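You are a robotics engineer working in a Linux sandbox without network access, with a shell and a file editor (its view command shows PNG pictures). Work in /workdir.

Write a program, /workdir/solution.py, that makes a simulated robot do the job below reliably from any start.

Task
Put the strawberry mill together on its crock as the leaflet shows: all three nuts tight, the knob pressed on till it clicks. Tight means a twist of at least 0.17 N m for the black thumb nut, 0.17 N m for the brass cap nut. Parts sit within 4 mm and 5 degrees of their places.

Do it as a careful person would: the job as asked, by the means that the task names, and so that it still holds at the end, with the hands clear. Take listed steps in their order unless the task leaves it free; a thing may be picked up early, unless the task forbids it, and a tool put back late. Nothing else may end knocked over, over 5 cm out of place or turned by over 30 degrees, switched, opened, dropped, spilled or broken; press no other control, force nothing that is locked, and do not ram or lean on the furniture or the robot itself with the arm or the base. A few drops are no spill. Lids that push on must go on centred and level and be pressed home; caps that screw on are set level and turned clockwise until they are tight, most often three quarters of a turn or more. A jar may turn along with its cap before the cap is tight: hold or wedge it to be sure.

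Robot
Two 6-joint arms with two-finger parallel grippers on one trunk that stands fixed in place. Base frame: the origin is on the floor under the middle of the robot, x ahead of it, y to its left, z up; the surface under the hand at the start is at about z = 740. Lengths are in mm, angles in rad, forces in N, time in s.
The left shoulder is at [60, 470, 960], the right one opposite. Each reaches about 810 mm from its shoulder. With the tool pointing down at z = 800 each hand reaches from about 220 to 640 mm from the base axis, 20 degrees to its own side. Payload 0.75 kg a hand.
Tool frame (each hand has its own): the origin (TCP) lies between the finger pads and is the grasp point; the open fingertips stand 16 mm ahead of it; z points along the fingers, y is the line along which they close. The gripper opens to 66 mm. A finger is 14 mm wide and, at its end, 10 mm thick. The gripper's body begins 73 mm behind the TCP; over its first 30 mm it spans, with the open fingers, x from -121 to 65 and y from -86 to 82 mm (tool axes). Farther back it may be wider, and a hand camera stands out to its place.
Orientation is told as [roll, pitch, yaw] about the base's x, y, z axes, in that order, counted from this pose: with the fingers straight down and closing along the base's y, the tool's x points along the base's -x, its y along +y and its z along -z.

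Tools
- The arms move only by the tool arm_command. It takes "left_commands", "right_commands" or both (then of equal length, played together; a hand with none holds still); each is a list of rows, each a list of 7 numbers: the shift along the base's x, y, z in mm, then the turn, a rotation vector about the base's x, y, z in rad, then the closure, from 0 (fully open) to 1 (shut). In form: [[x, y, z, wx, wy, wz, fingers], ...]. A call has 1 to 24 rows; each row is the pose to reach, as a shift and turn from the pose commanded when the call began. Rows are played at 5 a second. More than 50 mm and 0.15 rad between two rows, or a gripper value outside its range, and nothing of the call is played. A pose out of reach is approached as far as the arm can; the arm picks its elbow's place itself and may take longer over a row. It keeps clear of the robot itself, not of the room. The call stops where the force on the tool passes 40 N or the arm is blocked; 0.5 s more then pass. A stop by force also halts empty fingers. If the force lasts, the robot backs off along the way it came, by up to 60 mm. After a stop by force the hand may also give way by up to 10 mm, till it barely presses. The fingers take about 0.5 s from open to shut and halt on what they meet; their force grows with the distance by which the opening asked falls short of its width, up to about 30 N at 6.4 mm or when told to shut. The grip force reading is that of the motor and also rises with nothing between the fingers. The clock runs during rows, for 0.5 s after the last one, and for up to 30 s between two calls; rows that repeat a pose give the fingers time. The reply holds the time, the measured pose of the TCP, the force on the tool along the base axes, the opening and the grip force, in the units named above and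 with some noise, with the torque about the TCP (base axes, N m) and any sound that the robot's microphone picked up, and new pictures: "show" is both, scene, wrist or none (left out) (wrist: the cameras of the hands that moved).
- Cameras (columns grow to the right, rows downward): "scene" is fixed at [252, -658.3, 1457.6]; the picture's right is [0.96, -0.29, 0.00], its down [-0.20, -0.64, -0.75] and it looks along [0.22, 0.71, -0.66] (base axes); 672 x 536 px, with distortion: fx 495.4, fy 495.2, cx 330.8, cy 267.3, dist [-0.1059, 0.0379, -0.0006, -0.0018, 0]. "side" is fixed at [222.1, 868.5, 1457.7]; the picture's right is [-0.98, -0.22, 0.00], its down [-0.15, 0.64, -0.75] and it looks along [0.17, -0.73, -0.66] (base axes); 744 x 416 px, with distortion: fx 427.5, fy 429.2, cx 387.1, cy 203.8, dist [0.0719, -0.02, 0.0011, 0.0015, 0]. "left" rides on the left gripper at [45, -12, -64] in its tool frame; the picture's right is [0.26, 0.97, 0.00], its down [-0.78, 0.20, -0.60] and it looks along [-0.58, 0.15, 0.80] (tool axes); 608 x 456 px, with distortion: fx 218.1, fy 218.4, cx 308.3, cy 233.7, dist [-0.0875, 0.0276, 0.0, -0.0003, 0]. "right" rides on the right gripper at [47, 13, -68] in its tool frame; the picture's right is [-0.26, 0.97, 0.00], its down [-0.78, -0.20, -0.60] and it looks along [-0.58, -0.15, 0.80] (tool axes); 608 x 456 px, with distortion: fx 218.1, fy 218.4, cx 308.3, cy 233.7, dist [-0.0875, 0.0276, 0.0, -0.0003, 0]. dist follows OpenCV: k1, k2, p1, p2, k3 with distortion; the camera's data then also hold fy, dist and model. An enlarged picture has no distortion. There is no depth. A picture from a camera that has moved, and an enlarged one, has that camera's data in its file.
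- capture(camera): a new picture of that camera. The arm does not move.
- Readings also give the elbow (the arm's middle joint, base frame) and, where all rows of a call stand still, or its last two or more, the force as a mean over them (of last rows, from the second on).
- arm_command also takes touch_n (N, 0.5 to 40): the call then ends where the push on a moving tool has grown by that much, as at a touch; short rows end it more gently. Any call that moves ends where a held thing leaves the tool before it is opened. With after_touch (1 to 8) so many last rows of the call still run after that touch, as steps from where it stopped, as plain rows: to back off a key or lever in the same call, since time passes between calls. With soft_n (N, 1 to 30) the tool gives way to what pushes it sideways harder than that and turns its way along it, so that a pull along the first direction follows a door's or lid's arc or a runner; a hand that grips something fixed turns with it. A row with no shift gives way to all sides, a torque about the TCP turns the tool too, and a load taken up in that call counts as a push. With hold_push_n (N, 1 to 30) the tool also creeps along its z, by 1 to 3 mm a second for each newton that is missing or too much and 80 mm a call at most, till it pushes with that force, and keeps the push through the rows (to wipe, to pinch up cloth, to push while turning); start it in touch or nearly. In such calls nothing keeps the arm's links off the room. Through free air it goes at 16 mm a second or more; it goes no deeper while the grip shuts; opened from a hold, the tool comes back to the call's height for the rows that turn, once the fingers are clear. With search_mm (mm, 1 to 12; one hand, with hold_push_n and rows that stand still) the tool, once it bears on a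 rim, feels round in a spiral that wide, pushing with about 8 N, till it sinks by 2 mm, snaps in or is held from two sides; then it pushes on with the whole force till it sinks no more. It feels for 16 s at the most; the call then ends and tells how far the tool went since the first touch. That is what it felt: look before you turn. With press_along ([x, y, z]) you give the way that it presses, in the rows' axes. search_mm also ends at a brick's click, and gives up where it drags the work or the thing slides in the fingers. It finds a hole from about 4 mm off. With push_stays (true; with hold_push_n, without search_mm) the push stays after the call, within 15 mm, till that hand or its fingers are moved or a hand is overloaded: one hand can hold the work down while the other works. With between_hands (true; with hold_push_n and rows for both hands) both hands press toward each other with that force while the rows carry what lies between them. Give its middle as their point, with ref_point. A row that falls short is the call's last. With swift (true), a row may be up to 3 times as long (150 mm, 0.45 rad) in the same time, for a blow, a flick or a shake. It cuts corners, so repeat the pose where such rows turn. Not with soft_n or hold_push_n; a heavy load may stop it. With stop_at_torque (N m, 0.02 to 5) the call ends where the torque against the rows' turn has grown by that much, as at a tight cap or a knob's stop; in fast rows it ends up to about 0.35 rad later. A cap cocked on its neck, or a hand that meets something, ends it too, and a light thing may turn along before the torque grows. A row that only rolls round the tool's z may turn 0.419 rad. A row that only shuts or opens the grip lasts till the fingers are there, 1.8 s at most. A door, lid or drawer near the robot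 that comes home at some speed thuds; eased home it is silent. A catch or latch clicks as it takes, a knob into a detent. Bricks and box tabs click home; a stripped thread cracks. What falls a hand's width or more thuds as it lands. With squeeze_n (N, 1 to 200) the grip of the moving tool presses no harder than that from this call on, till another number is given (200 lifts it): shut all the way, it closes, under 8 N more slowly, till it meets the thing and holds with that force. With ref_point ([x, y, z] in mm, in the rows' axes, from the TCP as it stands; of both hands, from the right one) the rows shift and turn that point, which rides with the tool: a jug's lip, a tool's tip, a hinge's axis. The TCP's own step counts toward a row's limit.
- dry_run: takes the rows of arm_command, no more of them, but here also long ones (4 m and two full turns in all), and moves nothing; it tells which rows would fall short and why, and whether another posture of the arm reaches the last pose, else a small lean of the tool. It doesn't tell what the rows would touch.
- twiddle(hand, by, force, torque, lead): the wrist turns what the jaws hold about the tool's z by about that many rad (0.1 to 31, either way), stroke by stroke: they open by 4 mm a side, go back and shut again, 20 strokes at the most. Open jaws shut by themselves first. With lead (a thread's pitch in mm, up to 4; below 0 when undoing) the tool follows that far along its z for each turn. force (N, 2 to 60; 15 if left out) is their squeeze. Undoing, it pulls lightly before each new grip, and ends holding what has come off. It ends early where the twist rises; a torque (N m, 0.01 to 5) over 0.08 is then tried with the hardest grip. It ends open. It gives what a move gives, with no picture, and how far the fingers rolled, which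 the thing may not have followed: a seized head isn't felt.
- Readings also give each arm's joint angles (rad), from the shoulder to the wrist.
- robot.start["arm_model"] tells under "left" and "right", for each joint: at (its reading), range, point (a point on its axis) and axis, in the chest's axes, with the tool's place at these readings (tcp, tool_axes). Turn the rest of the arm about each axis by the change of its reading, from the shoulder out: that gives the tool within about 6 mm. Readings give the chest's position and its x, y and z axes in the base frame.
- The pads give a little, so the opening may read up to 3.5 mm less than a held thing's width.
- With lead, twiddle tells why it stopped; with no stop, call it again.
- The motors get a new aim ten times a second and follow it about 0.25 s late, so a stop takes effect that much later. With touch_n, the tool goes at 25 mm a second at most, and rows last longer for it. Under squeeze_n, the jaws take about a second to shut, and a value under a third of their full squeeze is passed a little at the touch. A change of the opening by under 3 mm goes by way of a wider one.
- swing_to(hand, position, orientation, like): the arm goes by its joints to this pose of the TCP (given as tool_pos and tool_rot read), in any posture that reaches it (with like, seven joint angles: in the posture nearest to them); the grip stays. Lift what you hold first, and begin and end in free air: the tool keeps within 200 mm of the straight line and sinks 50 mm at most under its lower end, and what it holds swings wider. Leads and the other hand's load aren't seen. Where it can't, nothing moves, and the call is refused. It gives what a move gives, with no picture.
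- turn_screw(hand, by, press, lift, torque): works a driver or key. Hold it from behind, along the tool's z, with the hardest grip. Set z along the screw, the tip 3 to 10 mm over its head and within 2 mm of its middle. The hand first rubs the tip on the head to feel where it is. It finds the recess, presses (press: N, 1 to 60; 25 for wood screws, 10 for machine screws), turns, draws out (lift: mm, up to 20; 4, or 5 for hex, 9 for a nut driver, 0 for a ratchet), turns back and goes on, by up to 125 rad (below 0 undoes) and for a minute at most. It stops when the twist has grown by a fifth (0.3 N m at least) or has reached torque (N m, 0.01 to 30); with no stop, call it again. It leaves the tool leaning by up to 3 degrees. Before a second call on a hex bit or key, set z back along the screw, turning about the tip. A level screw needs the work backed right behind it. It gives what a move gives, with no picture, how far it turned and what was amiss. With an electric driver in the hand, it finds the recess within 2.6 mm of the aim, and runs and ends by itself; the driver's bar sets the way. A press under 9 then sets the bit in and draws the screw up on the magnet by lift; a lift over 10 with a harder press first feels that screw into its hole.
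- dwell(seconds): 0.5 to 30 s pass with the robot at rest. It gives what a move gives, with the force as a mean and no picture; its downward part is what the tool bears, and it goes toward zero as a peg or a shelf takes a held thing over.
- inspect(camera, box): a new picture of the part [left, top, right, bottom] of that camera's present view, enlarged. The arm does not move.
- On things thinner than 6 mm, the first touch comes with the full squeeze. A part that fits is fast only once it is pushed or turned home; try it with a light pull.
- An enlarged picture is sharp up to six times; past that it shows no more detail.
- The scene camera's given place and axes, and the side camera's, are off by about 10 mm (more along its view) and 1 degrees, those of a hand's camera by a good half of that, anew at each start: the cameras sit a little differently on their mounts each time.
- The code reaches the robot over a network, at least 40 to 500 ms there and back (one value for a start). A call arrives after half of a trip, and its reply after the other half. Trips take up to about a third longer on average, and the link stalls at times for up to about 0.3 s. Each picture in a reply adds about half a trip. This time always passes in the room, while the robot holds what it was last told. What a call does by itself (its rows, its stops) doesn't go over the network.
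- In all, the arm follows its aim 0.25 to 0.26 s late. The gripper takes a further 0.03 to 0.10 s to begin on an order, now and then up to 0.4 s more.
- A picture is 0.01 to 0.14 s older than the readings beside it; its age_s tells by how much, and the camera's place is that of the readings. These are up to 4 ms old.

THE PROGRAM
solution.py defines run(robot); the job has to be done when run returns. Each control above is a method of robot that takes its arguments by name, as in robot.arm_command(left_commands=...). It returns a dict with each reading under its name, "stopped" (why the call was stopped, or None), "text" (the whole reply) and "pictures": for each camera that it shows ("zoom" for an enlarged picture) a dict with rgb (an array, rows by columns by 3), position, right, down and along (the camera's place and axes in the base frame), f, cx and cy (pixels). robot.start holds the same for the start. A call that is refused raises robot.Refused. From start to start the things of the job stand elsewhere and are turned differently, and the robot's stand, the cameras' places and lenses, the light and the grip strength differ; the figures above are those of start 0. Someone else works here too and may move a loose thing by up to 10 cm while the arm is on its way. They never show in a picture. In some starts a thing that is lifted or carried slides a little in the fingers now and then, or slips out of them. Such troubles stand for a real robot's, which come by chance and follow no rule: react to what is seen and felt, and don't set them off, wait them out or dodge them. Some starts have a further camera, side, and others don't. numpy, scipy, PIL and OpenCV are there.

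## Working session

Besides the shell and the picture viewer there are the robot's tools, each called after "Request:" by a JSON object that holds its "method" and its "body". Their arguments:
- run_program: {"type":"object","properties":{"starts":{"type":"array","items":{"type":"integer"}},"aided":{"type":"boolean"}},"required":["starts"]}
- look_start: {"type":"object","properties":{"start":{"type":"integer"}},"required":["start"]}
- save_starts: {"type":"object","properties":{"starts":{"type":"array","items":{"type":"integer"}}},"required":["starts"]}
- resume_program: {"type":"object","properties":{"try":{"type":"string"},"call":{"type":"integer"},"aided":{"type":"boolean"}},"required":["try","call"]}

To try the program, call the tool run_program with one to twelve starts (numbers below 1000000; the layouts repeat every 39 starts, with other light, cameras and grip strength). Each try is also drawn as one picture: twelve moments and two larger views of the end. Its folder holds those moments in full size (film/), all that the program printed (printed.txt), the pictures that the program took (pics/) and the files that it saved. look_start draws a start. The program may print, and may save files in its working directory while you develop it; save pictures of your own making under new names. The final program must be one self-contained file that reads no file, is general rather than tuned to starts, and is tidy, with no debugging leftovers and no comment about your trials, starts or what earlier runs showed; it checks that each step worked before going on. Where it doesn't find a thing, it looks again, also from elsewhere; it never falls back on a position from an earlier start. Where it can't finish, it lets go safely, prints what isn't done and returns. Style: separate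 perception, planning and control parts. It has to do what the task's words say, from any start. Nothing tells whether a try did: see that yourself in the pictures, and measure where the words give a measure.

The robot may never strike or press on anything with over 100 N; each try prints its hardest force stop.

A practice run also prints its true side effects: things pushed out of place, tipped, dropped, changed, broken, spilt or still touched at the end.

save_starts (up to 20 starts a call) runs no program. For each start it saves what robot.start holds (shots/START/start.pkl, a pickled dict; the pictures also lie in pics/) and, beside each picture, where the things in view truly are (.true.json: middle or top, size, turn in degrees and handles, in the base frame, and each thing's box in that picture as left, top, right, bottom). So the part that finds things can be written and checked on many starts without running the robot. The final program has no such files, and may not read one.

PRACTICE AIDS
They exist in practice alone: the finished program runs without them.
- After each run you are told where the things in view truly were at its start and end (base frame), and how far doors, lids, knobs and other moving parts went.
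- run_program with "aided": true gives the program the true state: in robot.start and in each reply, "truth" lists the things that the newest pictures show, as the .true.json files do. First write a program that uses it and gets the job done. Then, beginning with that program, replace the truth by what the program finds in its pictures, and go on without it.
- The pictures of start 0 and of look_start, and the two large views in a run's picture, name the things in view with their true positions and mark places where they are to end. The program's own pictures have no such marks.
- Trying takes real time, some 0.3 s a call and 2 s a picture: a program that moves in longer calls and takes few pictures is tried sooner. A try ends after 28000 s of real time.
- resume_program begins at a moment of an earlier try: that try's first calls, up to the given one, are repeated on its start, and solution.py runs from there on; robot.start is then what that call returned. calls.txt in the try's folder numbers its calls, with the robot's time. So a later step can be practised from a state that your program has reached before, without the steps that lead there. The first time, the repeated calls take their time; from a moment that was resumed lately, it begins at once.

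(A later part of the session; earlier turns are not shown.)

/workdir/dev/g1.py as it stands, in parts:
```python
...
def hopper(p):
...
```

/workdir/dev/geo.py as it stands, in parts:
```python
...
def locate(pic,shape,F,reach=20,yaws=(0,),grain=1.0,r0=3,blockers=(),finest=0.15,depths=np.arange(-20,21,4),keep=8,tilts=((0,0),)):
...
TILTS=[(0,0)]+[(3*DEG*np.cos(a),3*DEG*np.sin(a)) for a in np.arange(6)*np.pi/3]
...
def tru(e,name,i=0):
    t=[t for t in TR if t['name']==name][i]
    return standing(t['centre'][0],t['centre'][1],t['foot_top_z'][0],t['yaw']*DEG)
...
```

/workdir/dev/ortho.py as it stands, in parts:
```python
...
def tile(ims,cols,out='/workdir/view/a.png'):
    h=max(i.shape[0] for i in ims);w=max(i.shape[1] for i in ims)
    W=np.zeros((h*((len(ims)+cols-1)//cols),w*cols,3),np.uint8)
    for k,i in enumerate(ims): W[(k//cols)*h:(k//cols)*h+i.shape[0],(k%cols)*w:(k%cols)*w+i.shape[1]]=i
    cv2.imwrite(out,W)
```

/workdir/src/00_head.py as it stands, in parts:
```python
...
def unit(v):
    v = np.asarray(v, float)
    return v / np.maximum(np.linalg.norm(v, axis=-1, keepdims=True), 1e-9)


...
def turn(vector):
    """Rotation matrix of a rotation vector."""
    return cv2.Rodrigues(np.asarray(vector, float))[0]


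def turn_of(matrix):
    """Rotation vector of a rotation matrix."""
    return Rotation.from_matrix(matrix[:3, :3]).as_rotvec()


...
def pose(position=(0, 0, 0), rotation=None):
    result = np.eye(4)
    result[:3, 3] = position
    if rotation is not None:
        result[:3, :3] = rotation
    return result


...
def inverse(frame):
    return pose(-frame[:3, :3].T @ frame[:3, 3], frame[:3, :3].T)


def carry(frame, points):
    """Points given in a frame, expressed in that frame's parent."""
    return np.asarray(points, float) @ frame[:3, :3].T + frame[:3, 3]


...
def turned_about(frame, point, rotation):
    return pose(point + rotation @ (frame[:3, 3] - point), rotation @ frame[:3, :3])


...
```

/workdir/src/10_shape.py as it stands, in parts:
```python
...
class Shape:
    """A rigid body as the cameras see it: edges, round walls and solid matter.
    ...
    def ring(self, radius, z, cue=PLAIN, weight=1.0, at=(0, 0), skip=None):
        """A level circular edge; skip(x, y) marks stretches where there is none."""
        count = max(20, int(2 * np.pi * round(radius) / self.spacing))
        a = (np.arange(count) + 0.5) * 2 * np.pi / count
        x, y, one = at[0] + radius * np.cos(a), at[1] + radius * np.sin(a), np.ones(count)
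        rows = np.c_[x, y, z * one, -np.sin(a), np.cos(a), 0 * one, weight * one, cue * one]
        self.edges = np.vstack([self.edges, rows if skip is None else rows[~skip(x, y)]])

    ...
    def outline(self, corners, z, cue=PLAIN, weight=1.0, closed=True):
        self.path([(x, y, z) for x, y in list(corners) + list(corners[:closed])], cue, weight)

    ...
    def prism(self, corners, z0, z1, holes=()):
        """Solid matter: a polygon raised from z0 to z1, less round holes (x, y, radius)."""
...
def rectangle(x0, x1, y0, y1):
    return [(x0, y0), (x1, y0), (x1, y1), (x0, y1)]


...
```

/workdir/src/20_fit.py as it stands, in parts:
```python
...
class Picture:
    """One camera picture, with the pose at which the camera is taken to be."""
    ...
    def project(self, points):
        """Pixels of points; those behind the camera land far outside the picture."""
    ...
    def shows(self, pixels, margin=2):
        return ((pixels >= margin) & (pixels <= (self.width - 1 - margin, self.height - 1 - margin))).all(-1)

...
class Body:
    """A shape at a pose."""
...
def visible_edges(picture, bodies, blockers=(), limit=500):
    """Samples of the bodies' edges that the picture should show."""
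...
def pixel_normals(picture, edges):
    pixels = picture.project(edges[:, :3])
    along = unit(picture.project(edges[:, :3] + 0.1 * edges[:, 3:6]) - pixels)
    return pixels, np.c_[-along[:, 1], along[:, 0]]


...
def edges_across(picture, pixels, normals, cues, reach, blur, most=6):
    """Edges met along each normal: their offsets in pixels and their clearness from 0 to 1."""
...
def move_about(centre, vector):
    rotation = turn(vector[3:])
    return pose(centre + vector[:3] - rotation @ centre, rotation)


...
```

View /workdir/view/a.png

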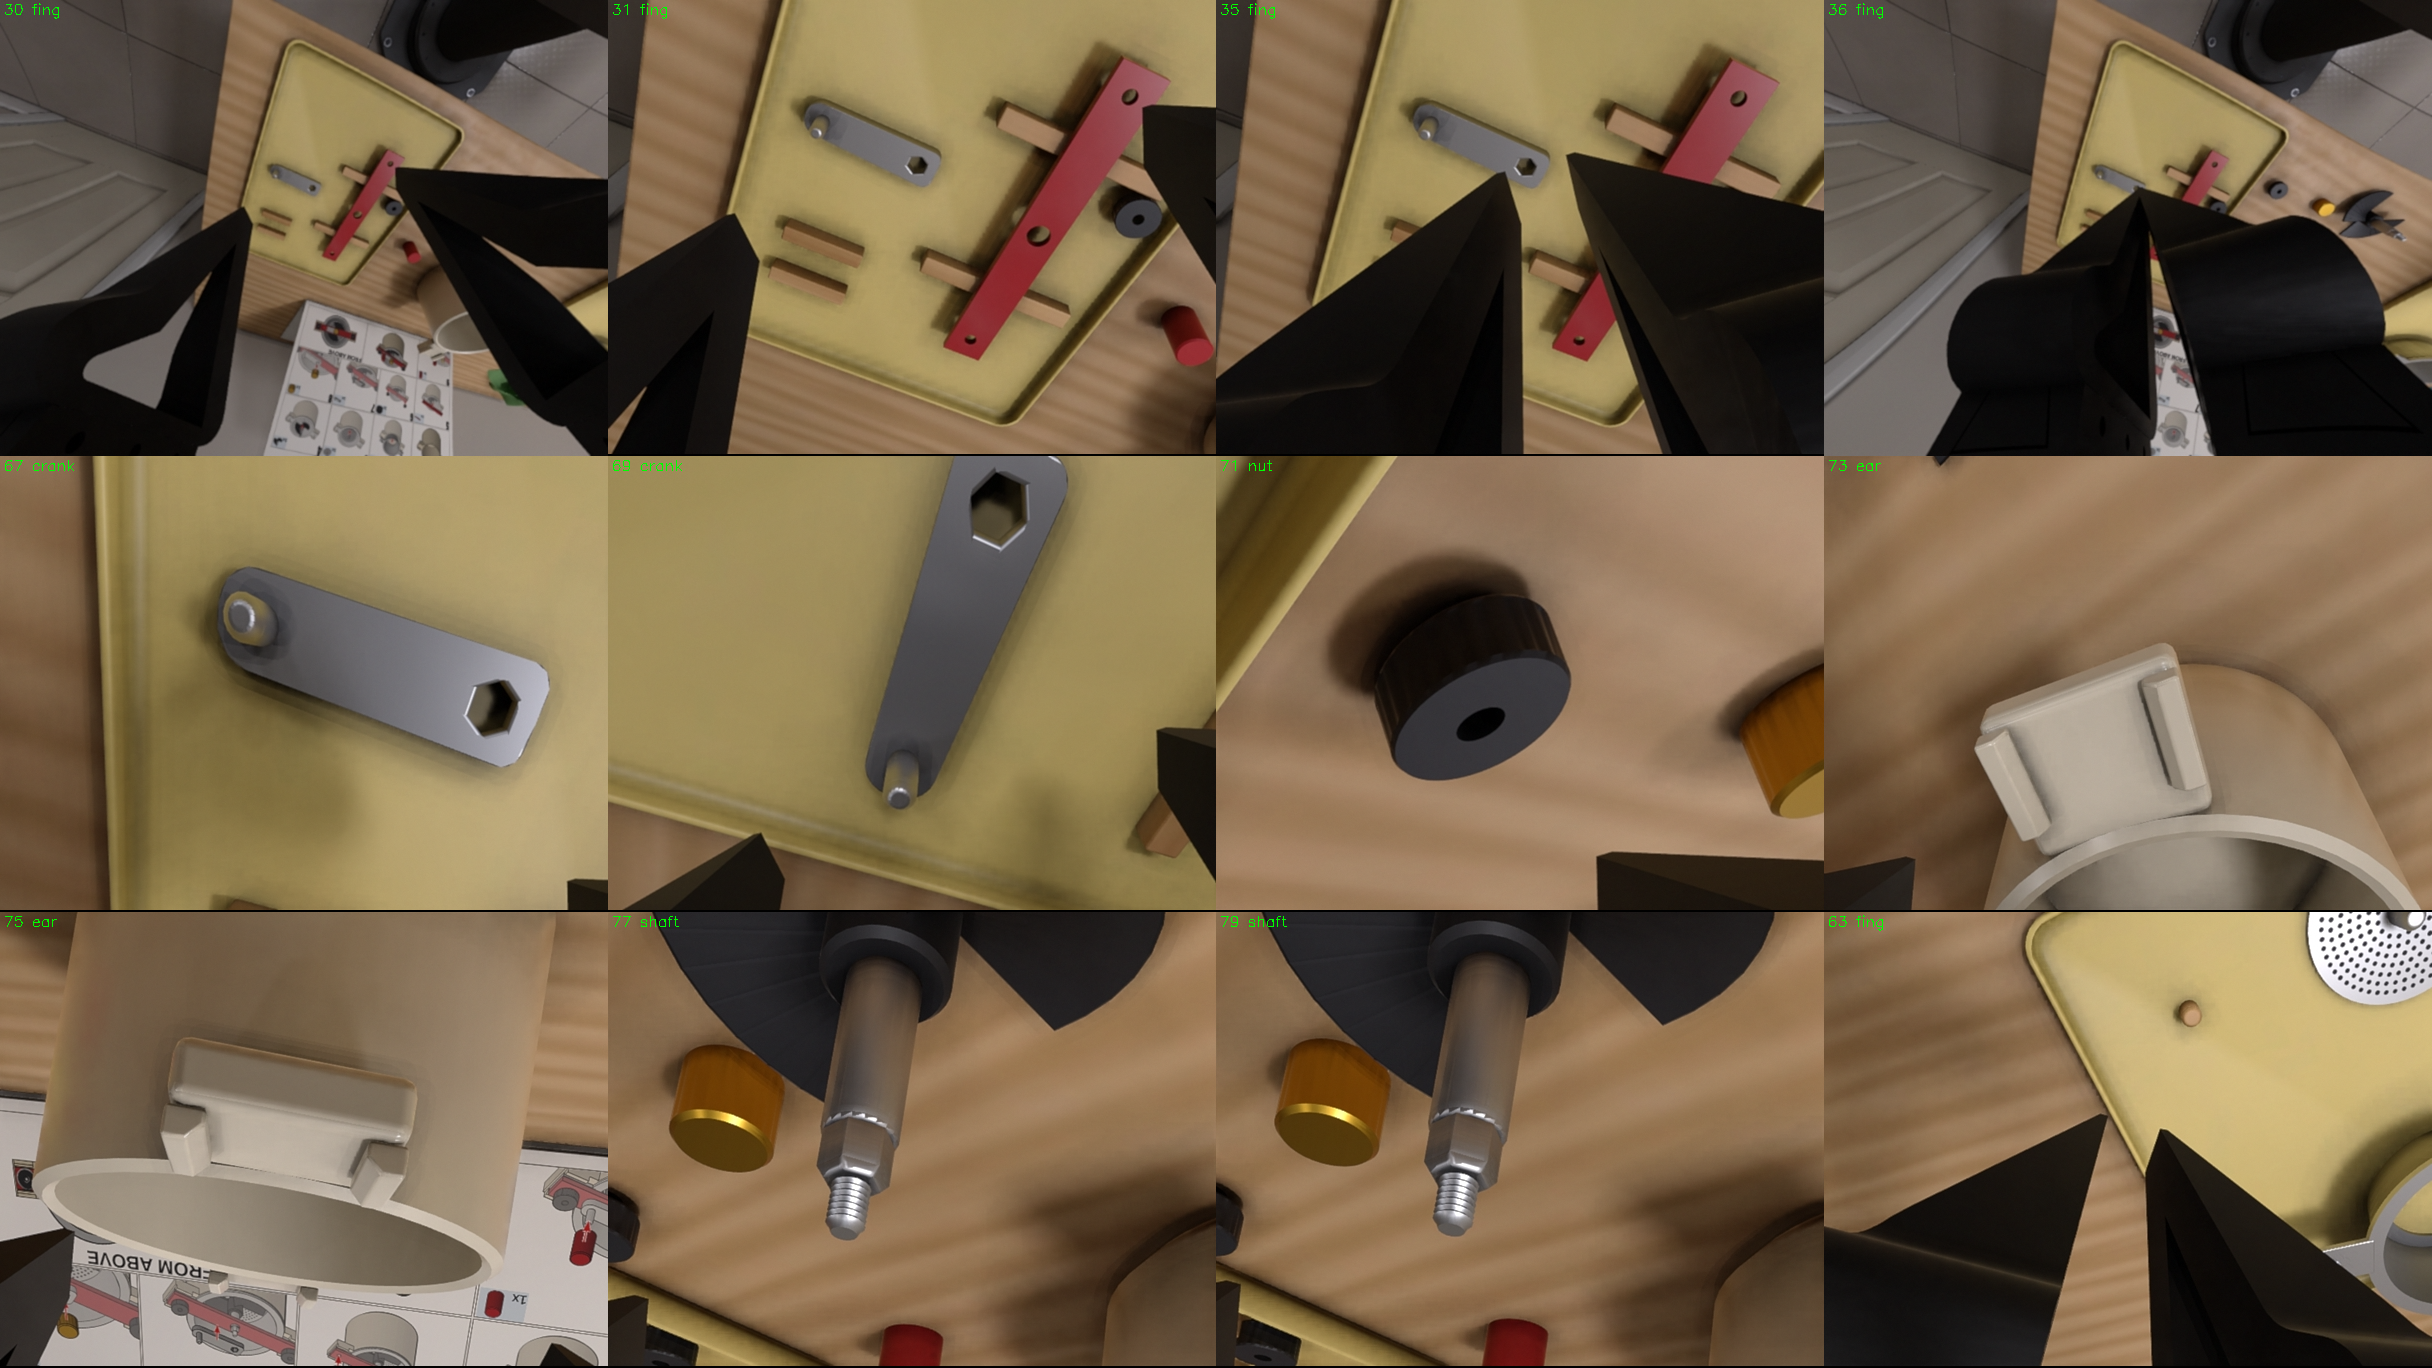

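```bash
cd /workdir; tail -8 runs/006_start0/calls.txt; cat > dev/c1.py <<'E'
exec(open('/workdir/dev/geo.py').read())
L=pickle.load(open('runs/006_start0/log.pkl','rb'))
for i in(72,74,76,78): s=L[i]['st']; print(s['left_tool_pos'],s['left_tool_rot'],s['left_joint angles'],s['stopped'])
exec(open('/workdir/dev/g1.py').read().split("p=dict(")[0].split("\n",2)[2])
H=hopper(dict(R=68,H=49,ri=57.7,rl=46.65,hl=2.9,rh=36.8,ft=3.8,rb=48.7,rt=61,w=13.3,L=99.8,He=48.6,sr=2.9,sh=62.8,sc=.9,sx=86))
B=Shape(1.); B.outline(rectangle(-100,100,-13,13),6,RED); B.outline(rectangle(-100,100,-13,13),0,RED,.5)
B.ring(6.3,6,-RED); [B.ring(3.5,6,-RED,at=(k*86.3,0)) for k in(1,-1)]; B.prism(rectangle(-100,100,-13,13),0,6)
out=[]
for i,e in enumerate(L):
    if e['tag']!='cal': continue
    pic=Picture(e['pic']); r=e['cam']=='right'
    F0=tru(0,'red bridge bar' if r else 'mill hopper')
    G=turned_about(F0,pic.eye,turn(np.array([4.5,1,-5.3] if r else [-1,-2,1.2])*DEG))
    s,F=locate(pic,B if r else H,G,30,np.arange(-4,5,2)*DEG,1,3,depths=np.arange(-16,17,8),tilts=TILTS,keep=6)
    C=F0@inverse(F)@pic.told
    n=len(visible_edges(pic,[Body(B if r else H,F)],limit=5000))
    out.append((e['cam'],s,n,pic.told,C,e['st'],F)); q=e['st'][e['cam']+'_joint angles']
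    print(i,round(s,2),n,np.round(C[:3,3]-pic.told[:3,3],1),np.round(turn_of(C@inverse(pic.told))/DEG,1),np.round(q,2))
pickle.dump(out,open('dev/cal.pkl','wb'))
E
time python3 dev/c1.py
```

```text
203 336.0 s arm_command
204 337.1 s arm_command
205 337.4 s capture
206 338.0 s inspect
207 339.3 s arm_command
208 340.4 s arm_command
209 340.8 s capture
210 341.4 s inspect
[428.6, 63.5, 915.8] [-0.004, -0.196, -0.838] [0.833, 0.592, 0.0, 1.194, 0.005, 1.161, -0.007] None
[363.0, 87.0, 891.7] [0.014, -0.897, -0.351] [1.133, 0.323, 0.0, 2.019, -1.45, 0.6, 1.984] None
[300.9, 92.2, 852.3] [-0.004, -0.702, -0.972] [1.014, 0.241, 0.0, 2.215, -2.096, 0.028, 2.128] None
[298.9, 92.3, 851.6] [-0.009, -0.695, -0.978] [1.014, 0.239, 0.0, 2.217, -2.117, 0.017, 2.143] None
0 0.7 612 [10.6 27.4 15.8] [-13.9   0.6   6.2] [ 0.56  0.05  0.    2.    0.01  0.66 -0.2 ]
1 0.78 597 [ 2.9 32.   7.2] [-10.3  -1.7   5.6] [ 0.66  0.06  0.    2.01  0.03  0.9  -2.1 ]
2 0.8 613 [ -0.3 -22.5   3.9] [-0.6 -2.3  3.2] [ 0.69  0.64  0.    0.92 -0.1   1.67  0.1 ]
3 0.68 536 [-3.4 21.9  5.3] [-13.7   0.9   6.9] [0.49 0.02 0.   2.28 0.06 0.25 0.86]
4 0.58 596 [ 4.2 -0.9 -2.1] [-5.1 -0.5  7. ] [ 0.32  0.23  0.    1.93  0.63  0.77 -0.74]
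5 0.79 706 [-8.4 -8.4 -6.2] [-3.5 -2.1  4.9] [ 0.63  0.04  0.    1.95 -0.19  0.95  1.94]
6 0.82 534 [ 2.7  1.4 -2.6] [-6.3 -1.5  5. ] [0.55 0.6  0.   1.25 0.14 1.3  0.03]
7 0.71 766 [11.3 24.9  9.1] [-10.7  -1.3   5.7] [ 0.77  0.    0.    2.12 -0.06  0.64 -0.95]
8 0.57 614 [ 4.  -3.6 -2.3] [-5.1 -0.8  6.5] [ 0.31 -0.06  0.    2.1   0.52  0.69 -0.73]
9 0.69 741 [11.5 23.7 11.6] [-10.6  -2.    5.1] [ 0.81  0.06  0.    2.17 -0.65  0.46 -0.34]
10 0.79 701 [5.8 5.8 0.2] [-7.3 -0.9  5.2] [ 0.55  0.39  0.    1.49  0.15  1.22 -0.13]
11 0.79 508 [ 1.4 -4.4 -0.1] [-5.6 -1.2  4.6] [ 0.59  0.3   0.    1.56 -0.13  1.18  0.62]
12 0.7 552 [ 5.1 -1.6  0.2] [-6.6 -2.6  5.4] [ 0.79  0.07  0.    2.22 -0.73  0.39  1.04]
13 0.81 595 [-6.3 12.4 -3.8] [-8.9 -0.8  5.3] [0.42 0.27 0.   1.68 0.12 1.11 1.03]
14 0.74 542 [ 7.5 -5.7  6.2] [-3.5 -3.4  5.1] [ 1.02  0.22  0.    2.02 -0.81  0.73  0.83]
15 0.79 739 [8.2 2.1 5.3] [-4.7 -1.8  4.1] [ 0.74  0.45  0.    1.31 -0.09  1.35 -0.82]
16 0.78 536 [  6.1 -13.9   3.2] [-2.5 -1.7  5.1] [ 0.76  0.38  0.    1.62 -0.23  0.98  0.42]
17 0.77 602 [-5.8  7.6 -4.7] [-8.4 -1.4  5.3] [ 0.58  0.07  0.    1.97 -0.1   0.89  1.32]
18 0.8 603 [  5.4 -15.3   3.9] [-2.3 -2.1  3.6] [ 0.75  0.47  0.    1.2  -0.13  1.44 -0.09]
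19 0.75 526 [-4.2  2.6 -6.8] [-7.4 -2.3  4.6] [ 0.62  0.04  0.    1.84 -0.12  0.91  0.95]
20 0.75 575 [ 4.7 -1.2 -0.7] [-6.5 -2.2  5.3] [ 0.72  0.04  0.    1.99 -0.11  0.68  0.18]
21 0.69 767 [ 7.6 30.8 10.6] [-12.8  -2.3   5.9] [ 0.8   0.03  0.    2.19 -0.12  0.55 -0.95]
22 0.77 586 [ 5.5 -0.3  0.7] [-6.5 -2.   5.1] [ 0.71  0.18  0.    1.84 -0.18  0.85  0.2 ]
23 0.53 572 [-5.4 -2.4 -5.8] [-4.6 -0.6  6.8] [ 0.21  0.22  0.    1.96  0.6   0.79 -0.02]
24 0.7 586 [  8.2 -37.8  15. ] [ 5.2 -1.   3.6] [ 0.77  0.79  0.    0.94 -0.13  1.59  0.09]
25 0.76 565 [ 1.4  5.2 -2.4] [-8.2 -2.3  5. ] [ 0.74  0.13  0.    1.82 -0.18  0.89  0.59]
26 0.78 569 [ -0.6 -16.8   0.5] [-2.5 -2.7  3.8] [ 0.71  0.42  0.    1.26 -0.15  1.42  0.3 ]
27 0.79 571 [-2.6 -0.7 -1.6] [-5.7 -2.   4.1] [ 0.55  0.49  0.    1.24 -0.02  1.46  0.4 ]
28 0.8 575 [ 4.9  1.6 -1.8] [-7.1 -1.8  5.5] [ 0.7   0.33  0.    1.71 -0.07  0.89  0.19]
29 0.8 718 [  7.6 -13.8   3.6] [-1.1 -1.5  4.3] [ 0.65  0.61  0.    1.22 -0.08  1.38 -0.41]
38 0.77 1100 [-12.2  -3.8  13. ] [ 1.   2.1 -0.9] [-0.02  0.43  0.    1.23  0.    1.36 -0.02]
39 0.77 1104 [-11.2   5.1  12.8] [ 1.4  2.  -0.8] [ 0.15  0.4   0.    1.37 -0.09  1.2  -0.46]
40 0.77 1040 [-13.4  -2.1  11.5] [ 0.8  2.1 -1.2] [-0.1   0.43  0.    1.24  0.13  1.29 -0.14]
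41 0.77 910 [  5.3 -13.1  11.7] [ 0.2  1.8 -0.9] [-0.04  0.45  0.    1.28 -0.06  1.43  1.65]
42 0.66 1075 [-16.5  -5.4   1.2] [ 0.9  1.9 -1.6] [-0.04  0.03  0.    2.19  0.3   0.26 -0.27]
43 0.78 976 [ 8.9 12.1 12.1] [ 0.8  1.5 -1. ] [ 0.03  0.65  0.    1.07  0.08  1.53 -2.21]
44 0.64 1082 [-14.8  -5.    9.6] [ 0.4  1.9 -1.8] [-0.27  0.32  0.    1.78  0.46  0.79 -0.49]
45 0.79 1033 [-11.3   4.1  13.1] [ 1.   2.  -1.3] [-0.02  0.55  0.    1.22  0.16  1.3  -0.5 ]
46 0.68 1104 [-13.8  -3.    6.6] [ 1.3  2.2 -0.7] [ 0.13  0.12  0.    1.89 -0.27  0.72  0.33]
47 0.75 1072 [-14.3   0.1   9.5] [ 0.7  2.  -1.6] [-0.12  0.34  0.    1.55  0.27  1.   -0.39]
48 0.77 1120 [-13.3  -4.4  10.1] [ 1.1  2.  -1.1] [ 0.07  0.37  0.    1.56 -0.04  0.96  0.21]
49 0.67 1095 [-6.2 11.5 12.7] [ 2.   1.5 -0.2] [ 0.27  0.02  0.    2.1  -0.45  0.61 -0.82]
50 0.75 1148 [-12.6  -4.5   9.7] [ 1.2  2.3 -0.7] [ 0.06  0.16  0.    1.63 -0.15  1.05  0.17]
51 0.72 828 [-4.7 12.6  6.6] [ 0.8  1.9 -1.6] [ 0.    0.02  0.    2.07  0.33  0.55 -1.74]
52 0.74 1088 [-11.3  -3.2  14.1] [ 1.1  2.  -0.6] [ 0.16  0.6   0.    0.92 -0.1   1.59  0.12]
53 0.77 970 [ -6.8 -12.7  14.1] [ 0.5  2.1 -1.4] [-0.21  0.4   0.    1.51  0.23  1.1   0.56]
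54 0.68 1061 [-14.   -3.8   4.2] [ 2.   1.3 -0.2] [ 0.34  0.1   0.    1.92 -0.56  0.78  0.8 ]
55 0.79 934 [  9.8 -10.1  13.7] [ 0.4  2.  -1.5] [-0.17  0.03  0.    2.04  0.2   0.78  2.03]
56 0.69 1097 [-12.1  -6.1   7.9] [ 1.4  2.1 -0.3] [ 0.2   0.19  0.    1.76 -0.47  0.94  0.64]
57 0.8 967 [  1.2 -15.5  14. ] [ 0.1  1.9 -1.9] [-0.3   0.23  0.    1.86  0.44  0.73  1.12]
real	1m26.349s
user	1m19.932s
sys	0m6.150s
```

```bash
cd /workdir; cat > dev/c2.py <<'E'
exec(open('/workdir/dev/geo.py').read())
out=pickle.load(open('dev/cal.pkl','rb')); AM=pickle.load(open('shots/0/start.pkl','rb'))['arm_model']
J=[0,1,3,4,5,6]
def chain(m,q):
    T=np.eye(4); ax=[];pt=[]
    for j in J:
        a=unit(m['axis'][j]);p=np.array(m['point'][j])+[0,0,960]
        ax.append(T[:3,:3]@a); pt.append(carry(T,p))
        T=T@turned_about(np.eye(4),p,turn(a*(q[j]-m['at'][j])))
    return T@pose(np.array(m['tcp'])+[0,0,960],Rotation.from_matrix(np.array(m['tool_axes']).T).as_matrix()),np.array(ax),np.array(pt)
for side in('left','right'):
    D=[o for o in out if o[0]==side]; m=AM[side]
    for o in D[:4]:
        T,_,_=chain(m,o[5][side+'_joint angles']); Rr=Rotation.from_euler('xyz',o[5][side+'_tool_rot']).as_matrix()@FINGERS_DOWN
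        M=inverse(pose(o[5][side+'_tool_pos'],Rr))@o[3]
        print(np.round(T[:3,3]-o[5][side+'_tool_pos'],1),np.round(turn_of(T[:3,:3]@Rr.T)/DEG,2),np.round(M[:3,3],2),np.round(turn_of(M)/DEG,2))
    for use in(['off','cam','obj'],['off','cam','obj','sag'],['off','cam','obj','sag','base']):
        def model(x,o):
            q=np.array(o[5][side+'_joint angles']); T0,ax,pt=chain(m,q)
            g=[np.cross(T0[:3,3]-150*T0[:3,2]-pt[j],[0,0,-1])@ax[j]/400 for j in range(6)]
            q2=q.copy(); q2[J]+=(x[:6]+('sag' in use)*x[18:24]*g)*DEG
            T,_,_=chain(m,q2)
            return move_about(pt[1],('base' in use)*x[24:30]*[1,1,1,DEG,DEG,DEG])@T@inverse(T0)@o[3]@pose(x[6:9],turn(x[9:12]*DEG))
        def res(x,raw=False):
            r=[]
            for o in D:
                F0=tru(0,'mill hopper' if side=='left' else 'red bridge bar')@pose(x[12:15],turn(x[15:18]*DEG))
                Fm=model(x,o)@inverse(o[3])@o[6]
                E=inverse(F0)@Fm
                r.append(np.r_[carry(E,[0,0,30*(side=='left')])-[0,0,30*(side=='left')],turn_of(E)/DEG*3*np.array([1 if side=='left' else .02,1,1])])
            r=np.array(r)
            return r if raw else np.r_[r.ravel(),x[:6]/5,x[6:9]/10,x[9:12]/1,x[12:18]/[.3,.3,.3,.01,.01,.3],x[18:24]/3,x[24:]/[3,3,3,1,1,1]]
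        o=least_squares(res,np.zeros(30),loss='soft_l1'); x=o.x
        r=res(x,True); print(side,use,'rms',np.round(r.std(0)/[1,1,1,3,3,3],2)); print('  off',np.round(x[:6],2),'cam',np.round(x[6:12],2),'sag',np.round(x[18:24],2),'base',np.round(x[24:],2))
E
python3 dev/c2.py
```

```text
[-0.   0.4 -0.3] [-0.    0.04 -0.02] [ 44.97 -11.17 -63.71] [-31.11 -23.97  72.49]
[ 0.1 -0.  -0. ] [ 0.03 -0.02 -0.07] [ 45.63 -11.58 -63.88] [-31.09 -23.93  72.52]
[ 0.1  0.3 -0.3] [0.01 0.02 0.07] [ 44.85 -11.38 -64.24] [-31.15 -23.92  72.46]
[-0.3  0.3 -0.2] [0.04 0.06 0.06] [ 44.26 -12.16 -63.92] [-31.18 -24.02  72.32]
left ['off', 'cam', 'obj'] rms [0.47 0.38 0.43 0.15 0.17 0.11]
  off [ 0.3   0.44 -0.7  -0.83  2.13 -0.65] cam [  0.19  -2.7  -18.19   0.19   0.08   0.05] sag [0. 0. 0. 0. 0. 0.] base [0. 0. 0. 0. 0. 0.]
left ['off', 'cam', 'obj', 'sag'] rms [0.66 0.37 0.33 0.14 0.24 0.13]
  off [ 0.33  1.95 -1.22 -0.82  2.29 -0.66] cam [  0.33  -2.36 -18.69   0.23   0.09   0.04] sag [ 0.   -0.77 -0.5  -3.01  0.83 -0.  ] base [0. 0. 0. 0. 0. 0.]
left ['off', 'cam', 'obj', 'sag', 'base'] rms [0.18 0.14 0.22 0.13 0.13 0.08]
  off [ 0.23 -0.12  0.09 -0.86  1.84 -0.66] cam [  0.19  -3.96 -16.97   0.15   0.06   0.06] sag [ 0.   -0.06 -0.14  0.31  1.44 -0.  ] base [ 6.14 -0.89  2.69 -0.03  0.27 -0.01]
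[-0.2  0.2 -0.2] [ 0.04  0.02 -0.05] [ 46.9   12.24 -68.15] [-25.65 -33.31 100.9 ]
[ 0.3 -0.2 -0.1] [-0.09  0.06 -0.08] [ 48.4   12.2  -68.63] [-25.79 -33.42 100.91]
[-0.1 -0.   0.3] [ 0.1  -0.04 -0.09] [ 46.41  12.02 -68.11] [-25.58 -33.35 100.88]
[ 0.3 -0.1  0.1] [ 0.03 -0.02 -0.08] [ 46.26  13.34 -68.27] [-25.67 -33.38 101.02]
right ['off', 'cam', 'obj'] rms [0.95 1.23 1.35 0.08 0.56 0.2 ]
  off [ 1.27  0.11 -0.29 -4.53  1.4  -1.84] cam [-5.33  0.45  1.56 -0.    0.26  0.1 ] sag [0. 0. 0. 0. 0. 0.] base [0. 0. 0. 0. 0. 0.]
right ['off', 'cam', 'obj', 'sag'] rms [0.48 0.68 1.64 0.08 0.52 0.16]
  off [ 1.23  0.73 -0.1  -4.56  1.48 -2.14] cam [-5.41 -0.18  2.1   0.06  0.3   0.14] sag [ 0.   -0.4  -0.9   0.27  8.61 -0.01] base [0. 0. 0. 0. 0. 0.]
right ['off', 'cam', 'obj', 'sag', 'base'] rms [0.51 0.59 1.53 0.08 0.52 0.12]
  off [ 1.57  1.47 -0.38 -4.49  1.62 -1.91] cam [-5.92  2.96 -0.3   0.2   0.35  0.22] sag [-0.   -0.27 -0.29  0.77  3.64 -0.  ] base [ 2.34  1.34 -1.36 -0.38 -1.05  0.06]
```

```bash
cd /workdir; cat > dev/f1.py <<'E'
exec(open('/workdir/dev/geo.py').read())
L=pickle.load(open('runs/006_start0/log.pkl','rb'))
ims=[]
for i in(58,60):
    im=L[i]['pic']['rgb'][:,:,::-1]; im=cv2.resize(im,None,fx=2,fy=2,interpolation=cv2.INTER_CUBIC); im=(255*np.clip(im/255.*1.6,0,1)**0.5).astype(np.uint8)
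    for u in range(0,608,50):
        for v in range(0,456,50): cv2.circle(im,(2*u,2*v),2,(0,255,0),-1)
    for u in range(0,608,50): cv2.putText(im,str(u),(2*u,315),0,.45,(255,0,0))
    for v in range(150,456,50): cv2.putText(im,str(v),(0,2*v+5),0,.45,(255,0,0))
    ims.append(im[300:])
tile(ims,1)
E
python3 dev/f1.py
```

```text
(no output)
```

View /workdir/view/a.png

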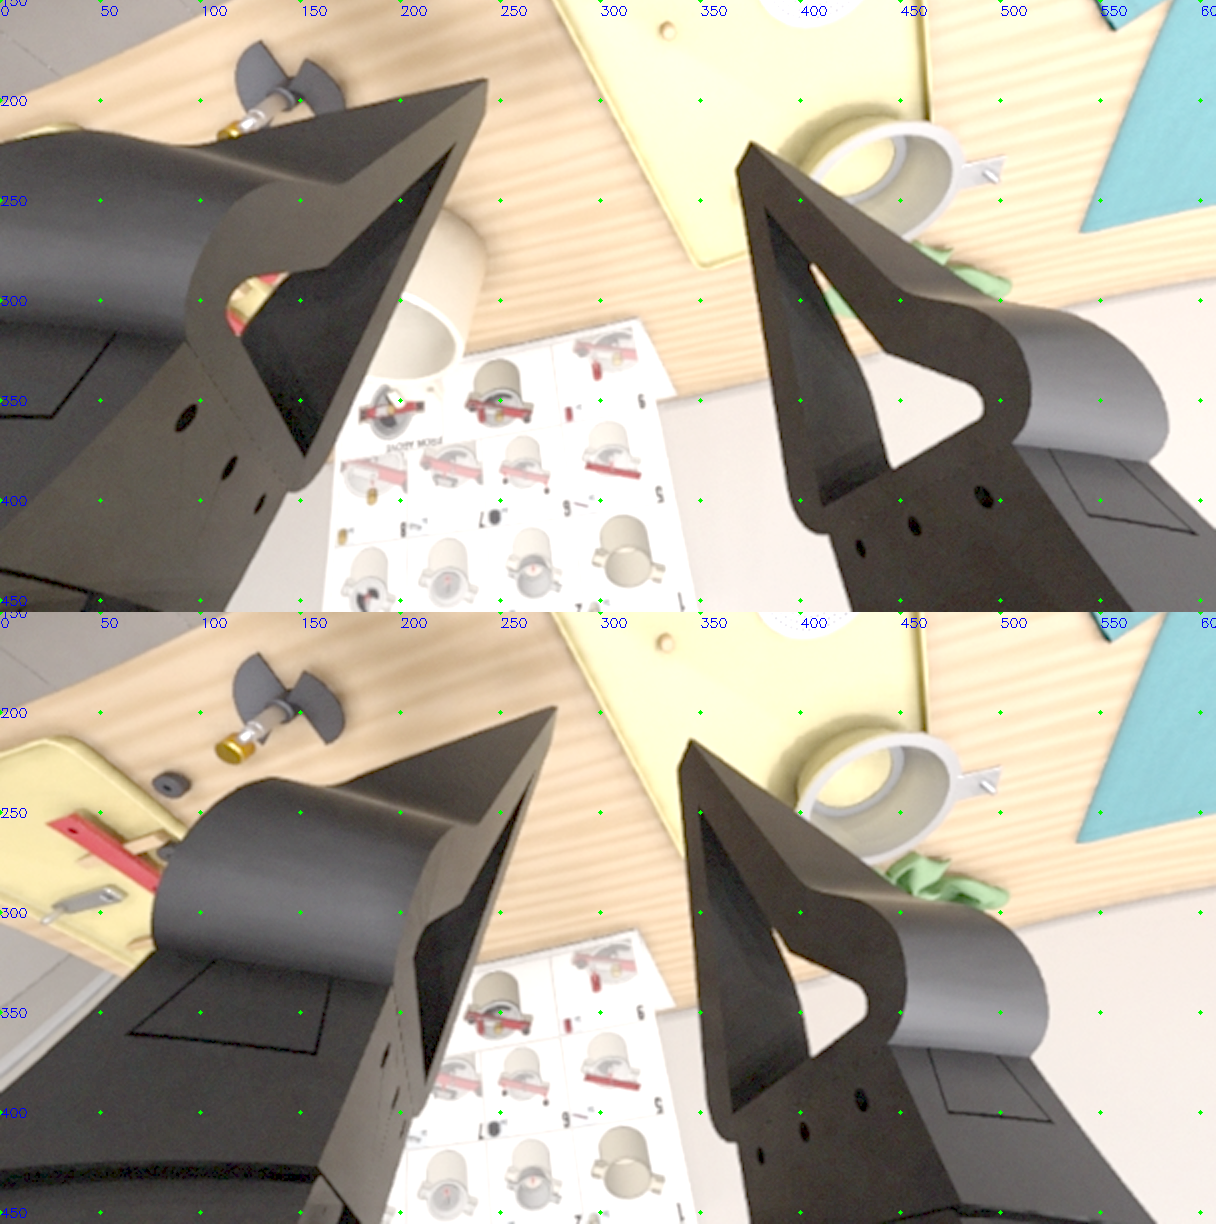

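```bash
cd /workdir; cat > dev/f2.py <<'E'
exec(open('/workdir/dev/geo.py').read())
L=pickle.load(open('runs/006_start0/log.pkl','rb'))
def mount(side):
    Ms=[]
    for e in L:
        if e['cam']==side:
            s=e['st']; Rr=Rotation.from_euler('xyz',s[side+'_tool_rot']).as_matrix()@FINGERS_DOWN
            if e['kind']!='zoom': Ms.append(inverse(pose(s[side+'_tool_pos'],Rr))@Picture(e['pic']).told)
    return pose(np.mean([m[:3,3] for m in Ms],0),Rotation.from_matrix([m[:3,:3] for m in Ms]).mean().as_matrix())
M={s:mount(s) for s in('left','right')}
print(M['left'].round(3),M['right'].round(3))
C={'left':M['left']@pose([.19,-3.96,-16.97],turn(np.array([.15,.06,.06])*DEG)),'right':M['right']@pose([-5.3,.45,1.5],turn(np.array([0,.26,.1])*DEG))}
pic=Picture(L[58]['pic'],C['left'])
obs={'A':[(65.7,-1,243.5,189.5),(65.7,1,376,221),(32.9,-1,278.5,197.5),(32.9,1,346,214)],
'B':[(65.7,-1,243,206),(65.7,1,368,235),(32.9,1,339.5,229)],
'C':[(65.7,-1,170,242),(65.7,1,451.5,296),(32.9,-1,240,256.5),(32.9,1,402.5,288.5)],
'D':[(65.7,-1,228,221),(65.7,1,382.5,253.5)],
'E':[(65.7,-1,152.5,378.5),(65.7,1,411,402.5),(32.9,-1,214,386),(32.9,1,366.5,400.5)],
'F':[(65.7,-1,92.5,322.5),(65.7,1,506.5,372),(32.9,-1,197.5,337.5),(32.9,1,445,366)],
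'G':[(65.7,-1,145,395),(65.7,1,415,417.5)],
'Fo':[(65.7,1,574,381),(32.9,1,515,372),(32.9,-1,92,320)],
'Co':[(65.7,-1,100,222),(32.9,-1,170,237),(65.7,1,500,303),(32.9,1,450,293)],
'Ko':[(65.7,1,584,360),(32.9,1,524,352),(32.9,-1,77,298)],
'K':[(65.7,-1,125,245),(65.7,1,495,310),(32.9,-1,218,262),(32.9,1,435,300)]}
for k,o in obs.items():
    f=lambda x:np.concatenate([pic.project([x[0],s*(g/2+x[1]),x[2]])-(u,v) for g,s,u,v in o])
    r=least_squares(f,[0,0,0.]); print(k,r.x.round(1),np.abs(r.fun).max().round(1))
E
python3 dev/f2.py
```

```text
[[  0.255  -0.776  -0.576  45.157]
 [  0.967   0.205   0.153 -11.524]
 [ -0.     -0.596   0.803 -64.035]
 [  0.      0.      0.      1.   ]] [[-2.5700e-01 -7.7600e-01 -5.7600e-01  4.6947e+01]
 [ 9.6600e-01 -2.0700e-01 -1.5300e-01  1.2240e+01]
 [-1.0000e-03 -5.9600e-01  8.0300e-01 -6.8416e+01]
 [ 0.0000e+00  0.0000e+00  0.0000e+00  1.0000e+00]]
A [10.8 -0.5 13.4] 1.1
B [ 2.8 -1.3 12. ] 1.4
C [ 20.5   4.9 -37.6] 1.7
D [ 4.9  0.6 -3.7] 0.2
E [-14.    6.1 -54.2] 1.3
F [ 20.4   7.1 -57.7] 1.4
G [-13.8   5.6 -58.1] 0.7
Fo [ 22.3  22.3 -58.4] 2.6
Co [ 22.   20.5 -37.6] 3.7
Ko [ 24.4  25.6 -55.7] 5.3
K [ 26.5   7.5 -46.2] 3.2
```

```bash
cd /workdir; cat > dev/f3.py <<'E'
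exec(open('/workdir/dev/geo.py').read())
ims=[]
for side in('left','right'):
  for s in range(12):
    d=pickle.load(open(f'shots/{s}/start.pkl','rb')); p=d['pictures'][side]
    Rr=Rotation.from_euler('xyz',d[side+'_tool_rot']).as_matrix()@FINGERS_DOWN
    M=inverse(pose(d[side+'_tool_pos'],Rr))@Picture(p).told
    if s<6: print(side,s,M[:3,3].round(1),(turn_of(M)/DEG).round(1),p['f'],p['cx'],p['cy'],p['dist'],d[side+'_finger_gap'])
    pic=Picture(p,M); im=cv2.resize(p['rgb'][140:290,190:440,::-1],None,fx=1.5,fy=1.5,interpolation=cv2.INTER_CUBIC)
    for sg in(1,-1):
        for x in(-4,4):
            u,v=(pic.project([x,sg*33,16])-(190,140))*1.5; cv2.circle(im,(int(u),int(v)),2,(0,255,0),-1)
    ims.append(im)
tile(ims,6)
E
python3 dev/f3.py
```

```text
left 0 [ 44.9 -11.4 -64. ] [-31.1 -23.8  72.6] 218.1 308.3 233.7 [-0.0875  0.0276  0.     -0.0003  0.    ] 65.7
left 1 [ 47.2 -12.4 -67.6] [-31.2 -24.   72.5] 218.1 308.3 233.7 [-0.0875  0.0276  0.     -0.0003  0.    ] 65.6
left 2 [ 47.7 -11.5 -67.5] [-31.1 -24.   72.4] 218.1 308.3 233.7 [-0.0875  0.0276  0.     -0.0003  0.    ] 66.0
left 3 [ 46.9 -12.8 -67.6] [-31.1 -24.   72.4] 218.1 308.3 233.7 [-0.0875  0.0276  0.     -0.0003  0.    ] 65.9
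left 4 [ 48.  -13.1 -67.6] [-31.3 -23.9  72.5] 218.1 308.3 233.7 [-0.0875  0.0276  0.     -0.0003  0.    ] 66.4
left 5 [ 46.6 -12.9 -68. ] [-31.1 -23.9  72.4] 218.1 308.3 233.7 [-0.0875  0.0276  0.     -0.0003  0.    ] 65.7
right 0 [ 46.5  12.5 -68.7] [-25.5 -33.3 100.8] 218.1 308.3 233.7 [-0.0875  0.0276  0.     -0.0003  0.    ] 66.4
right 1 [ 47.6  11.9 -68.3] [-25.6 -33.4 100.8] 218.1 308.3 233.7 [-0.0875  0.0276  0.     -0.0003  0.    ] 66.2
right 2 [ 46.7  12.5 -68.5] [-25.6 -33.4 100.8] 218.1 308.3 233.7 [-0.0875  0.0276  0.     -0.0003  0.    ] 66.2
right 3 [ 47.9  12.2 -68.5] [-25.7 -33.5 100.7] 218.1 308.3 233.7 [-0.0875  0.0276  0.     -0.0003  0.    ] 66.0
right 4 [ 47.8  13.4 -69.1] [-25.7 -33.3 100.8] 218.1 308.3 233.7 [-0.0875  0.0276  0.     -0.0003  0.    ] 65.9
right 5 [ 48.   12.  -68.7] [-25.7 -33.4 100.8] 218.1 308.3 233.7 [-0.0875  0.0276  0.     -0.0003  0.    ] 66.1
```

View /workdir/view/a.png

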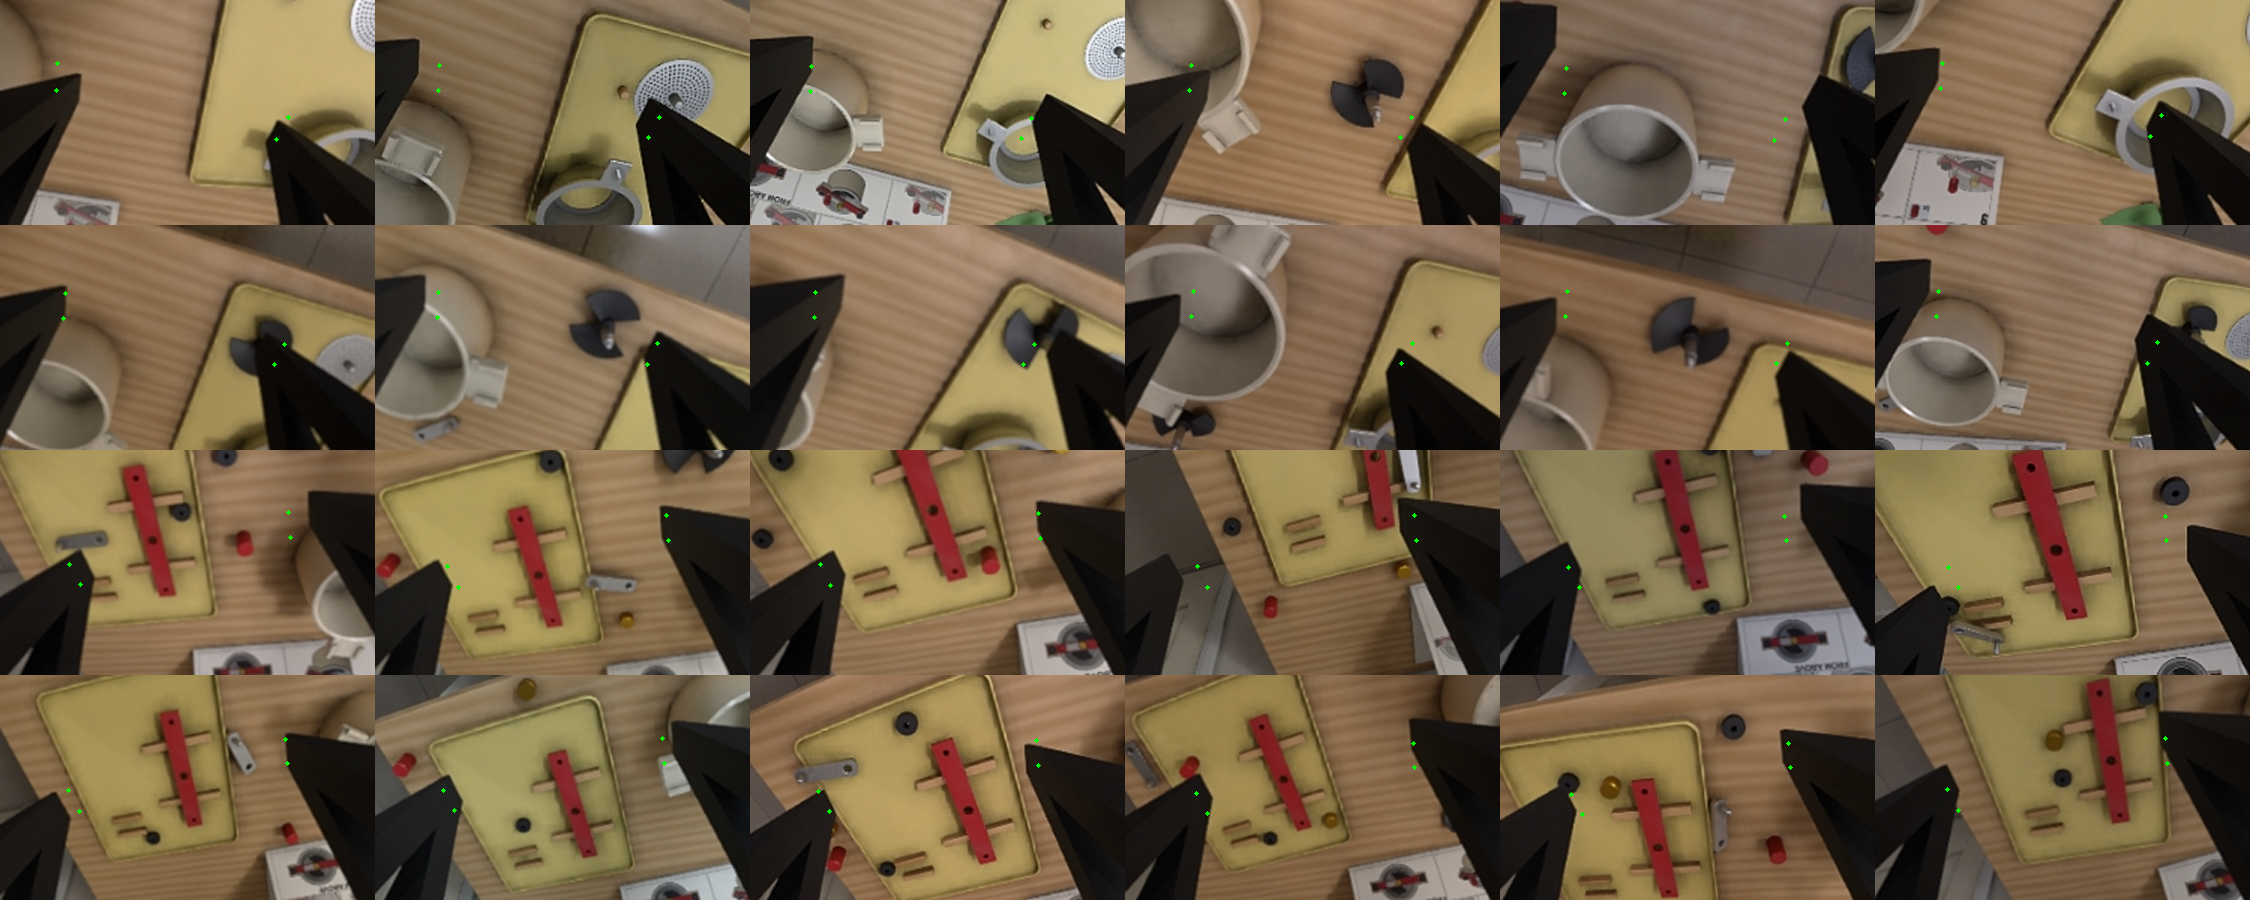

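```bash
cd /workdir; cat > dev/f4.py <<'E'
exec(open('/workdir/dev/f2.py').read().split("pic=Picture(L[58]")[0].replace('print(','(lambda *a:0)('))
names='w yA t xC yC xCo yCo xG yG xD zD xE xW'.split()
p0=np.array([4,0,.3,13.7,5.4,14,21,-20.6,6.3,-2,-1,-20.8,10.]); 
def lines(p):
    w,yA,t,xC,yC,xCo,yCo,xG,yG,xD,zD,xE,xW=p
    A=np.array([w,yA,16]);B=np.array([-w,yA,16]);Cc=np.array([xC,yC,-35]);Co=np.array([xCo,yCo,-35]);G=np.array([xG,yG,-55])
    return [(A,B,.1,.9),(A+[0,t,0],Co,.03,.6),(B,G,.03,.8),(A,Cc,.03,.8)]
def pts(p,g):
    P=[];T=[];K=[]
    for s in(1,-1):
        for k,(a,b,t0,t1) in enumerate(lines(p)):
            t=np.linspace(t0,t1,8 if k==0 else 30)[:,None]; q=(a+t*(b-a)+[0,g/2,0])*[1,s,1]; P.append(q);T.append(np.tile(unit((b-a)*[1,s,1]),(len(q),1)));K+=[k]*len(q)
    return np.vstack(P),np.vstack(T),np.array(K)
E_=[e for e in L if e['tag']=='fing' and e['st'][e['cam']+'_finger_gap']>5]
gaps={66:66.,33:33.,10:9.9}
G=[min(gaps.values(),key=lambda g:abs(g-e['st'][e['cam']+'_finger_gap'])) for e in E_]
pics=[Picture(e['pic']) for e in E_]
x=np.r_[p0,-6.8,0,3,0,0,0,-3.4,0,0,0,0,0]
def cam(x,side): o=13+6*(side=='right'); return pose(C[side][:3,3]+x[o:o+3],turn(x[o+3:o+6]*DEG)@C[side][:3,:3])
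# right: start from tip corners
pr=Picture(L[30]['pic'])
def f(d):
    x[19:22]=d; pr.frame=cam(x,'right'); return np.r_[pr.project([4,-33,16])-(246.5,207),pr.project([4,33,16])-(397,168)]
print(least_squares(f,[0,0,0.]).x)
for reach in(6,4,3,2,1.5,1.5):
    data=[]
    for e,g,pic in zip(E_,G,pics):
        pic.frame=cam(x,e['cam']); P,T,K=pts(x[:13],g); px,n=pixel_normals(pic,np.c_[P,T]); z=pic.focal[0]/218
        off,cl=edges_across(pic,px,n,np.zeros(len(P)),reach*z,.9); near=cl*np.exp(-.5*(off/(reach*z/2))**2); k=near.argmax(1); i=np.arange(len(k))
        ok=(near[i,k]>.25)&pic.shows(px,4); data.append((ok,px+n*off[i,k][:,None],n))
    def res(x):
        r=[(x[:13]-p0)/np.array([3,1,1,3,3,.3,5,3,3,1,1,1,1]),x[16:19]/.1,x[22:25]/.2]
        for e,g,pic,(ok,tg,n) in zip(E_,G,pics,data):
            pic.frame=cam(x,e['cam']); P,_,_=pts(x[:13],g); r.append(np.sum((pic.project(P[ok])-tg[ok])*n[ok],1))
        return np.concatenate(r)
    o=least_squares(res,x,loss='cauchy',f_scale=.5); x=o.x
print(dict(zip(names,x[:13].round(2))),x[13:19].round(2),x[19:].round(2),np.median(abs(o.fun)))
ims=[]
for e,g,pic in zip(E_,G,pics):
    if e['kind']!='zoom' or g<20: continue
    pic.frame=cam(x,e['cam']); im=(255*(pic.rgb[:,:,::-1]/255.)**0.5).astype(np.uint8)
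    for u,v in pic.project(pts(x[:13],g)[0]): cv2.circle(im,(int(round(u)),int(round(v))),1,(0,255,0),-1)
    ims.append(im[60:400])
tile(ims,2)
E
python3 dev/f4.py
```

```text
[-4.14641659 -1.311948   -1.49776611]
{'w': np.float64(5.81), 'yA': np.float64(0.04), 't': np.float64(1.54), 'xC': np.float64(15.66), 'yC': np.float64(5.32), 'xCo': np.float64(15.95), 'yCo': np.float64(24.16), 'xG': np.float64(-16.08), 'yG': np.float64(7.22), 'xD': np.float64(-2.0), 'zD': np.float64(-1.0), 'xE': np.float64(-20.8), 'xW': np.float64(10.0)} [-2.87  0.03 -1.89  0.26 -0.    0.09] [-3.31 -0.27 -1.55 -0.22  0.3   0.58] 0.2361635530321104
```

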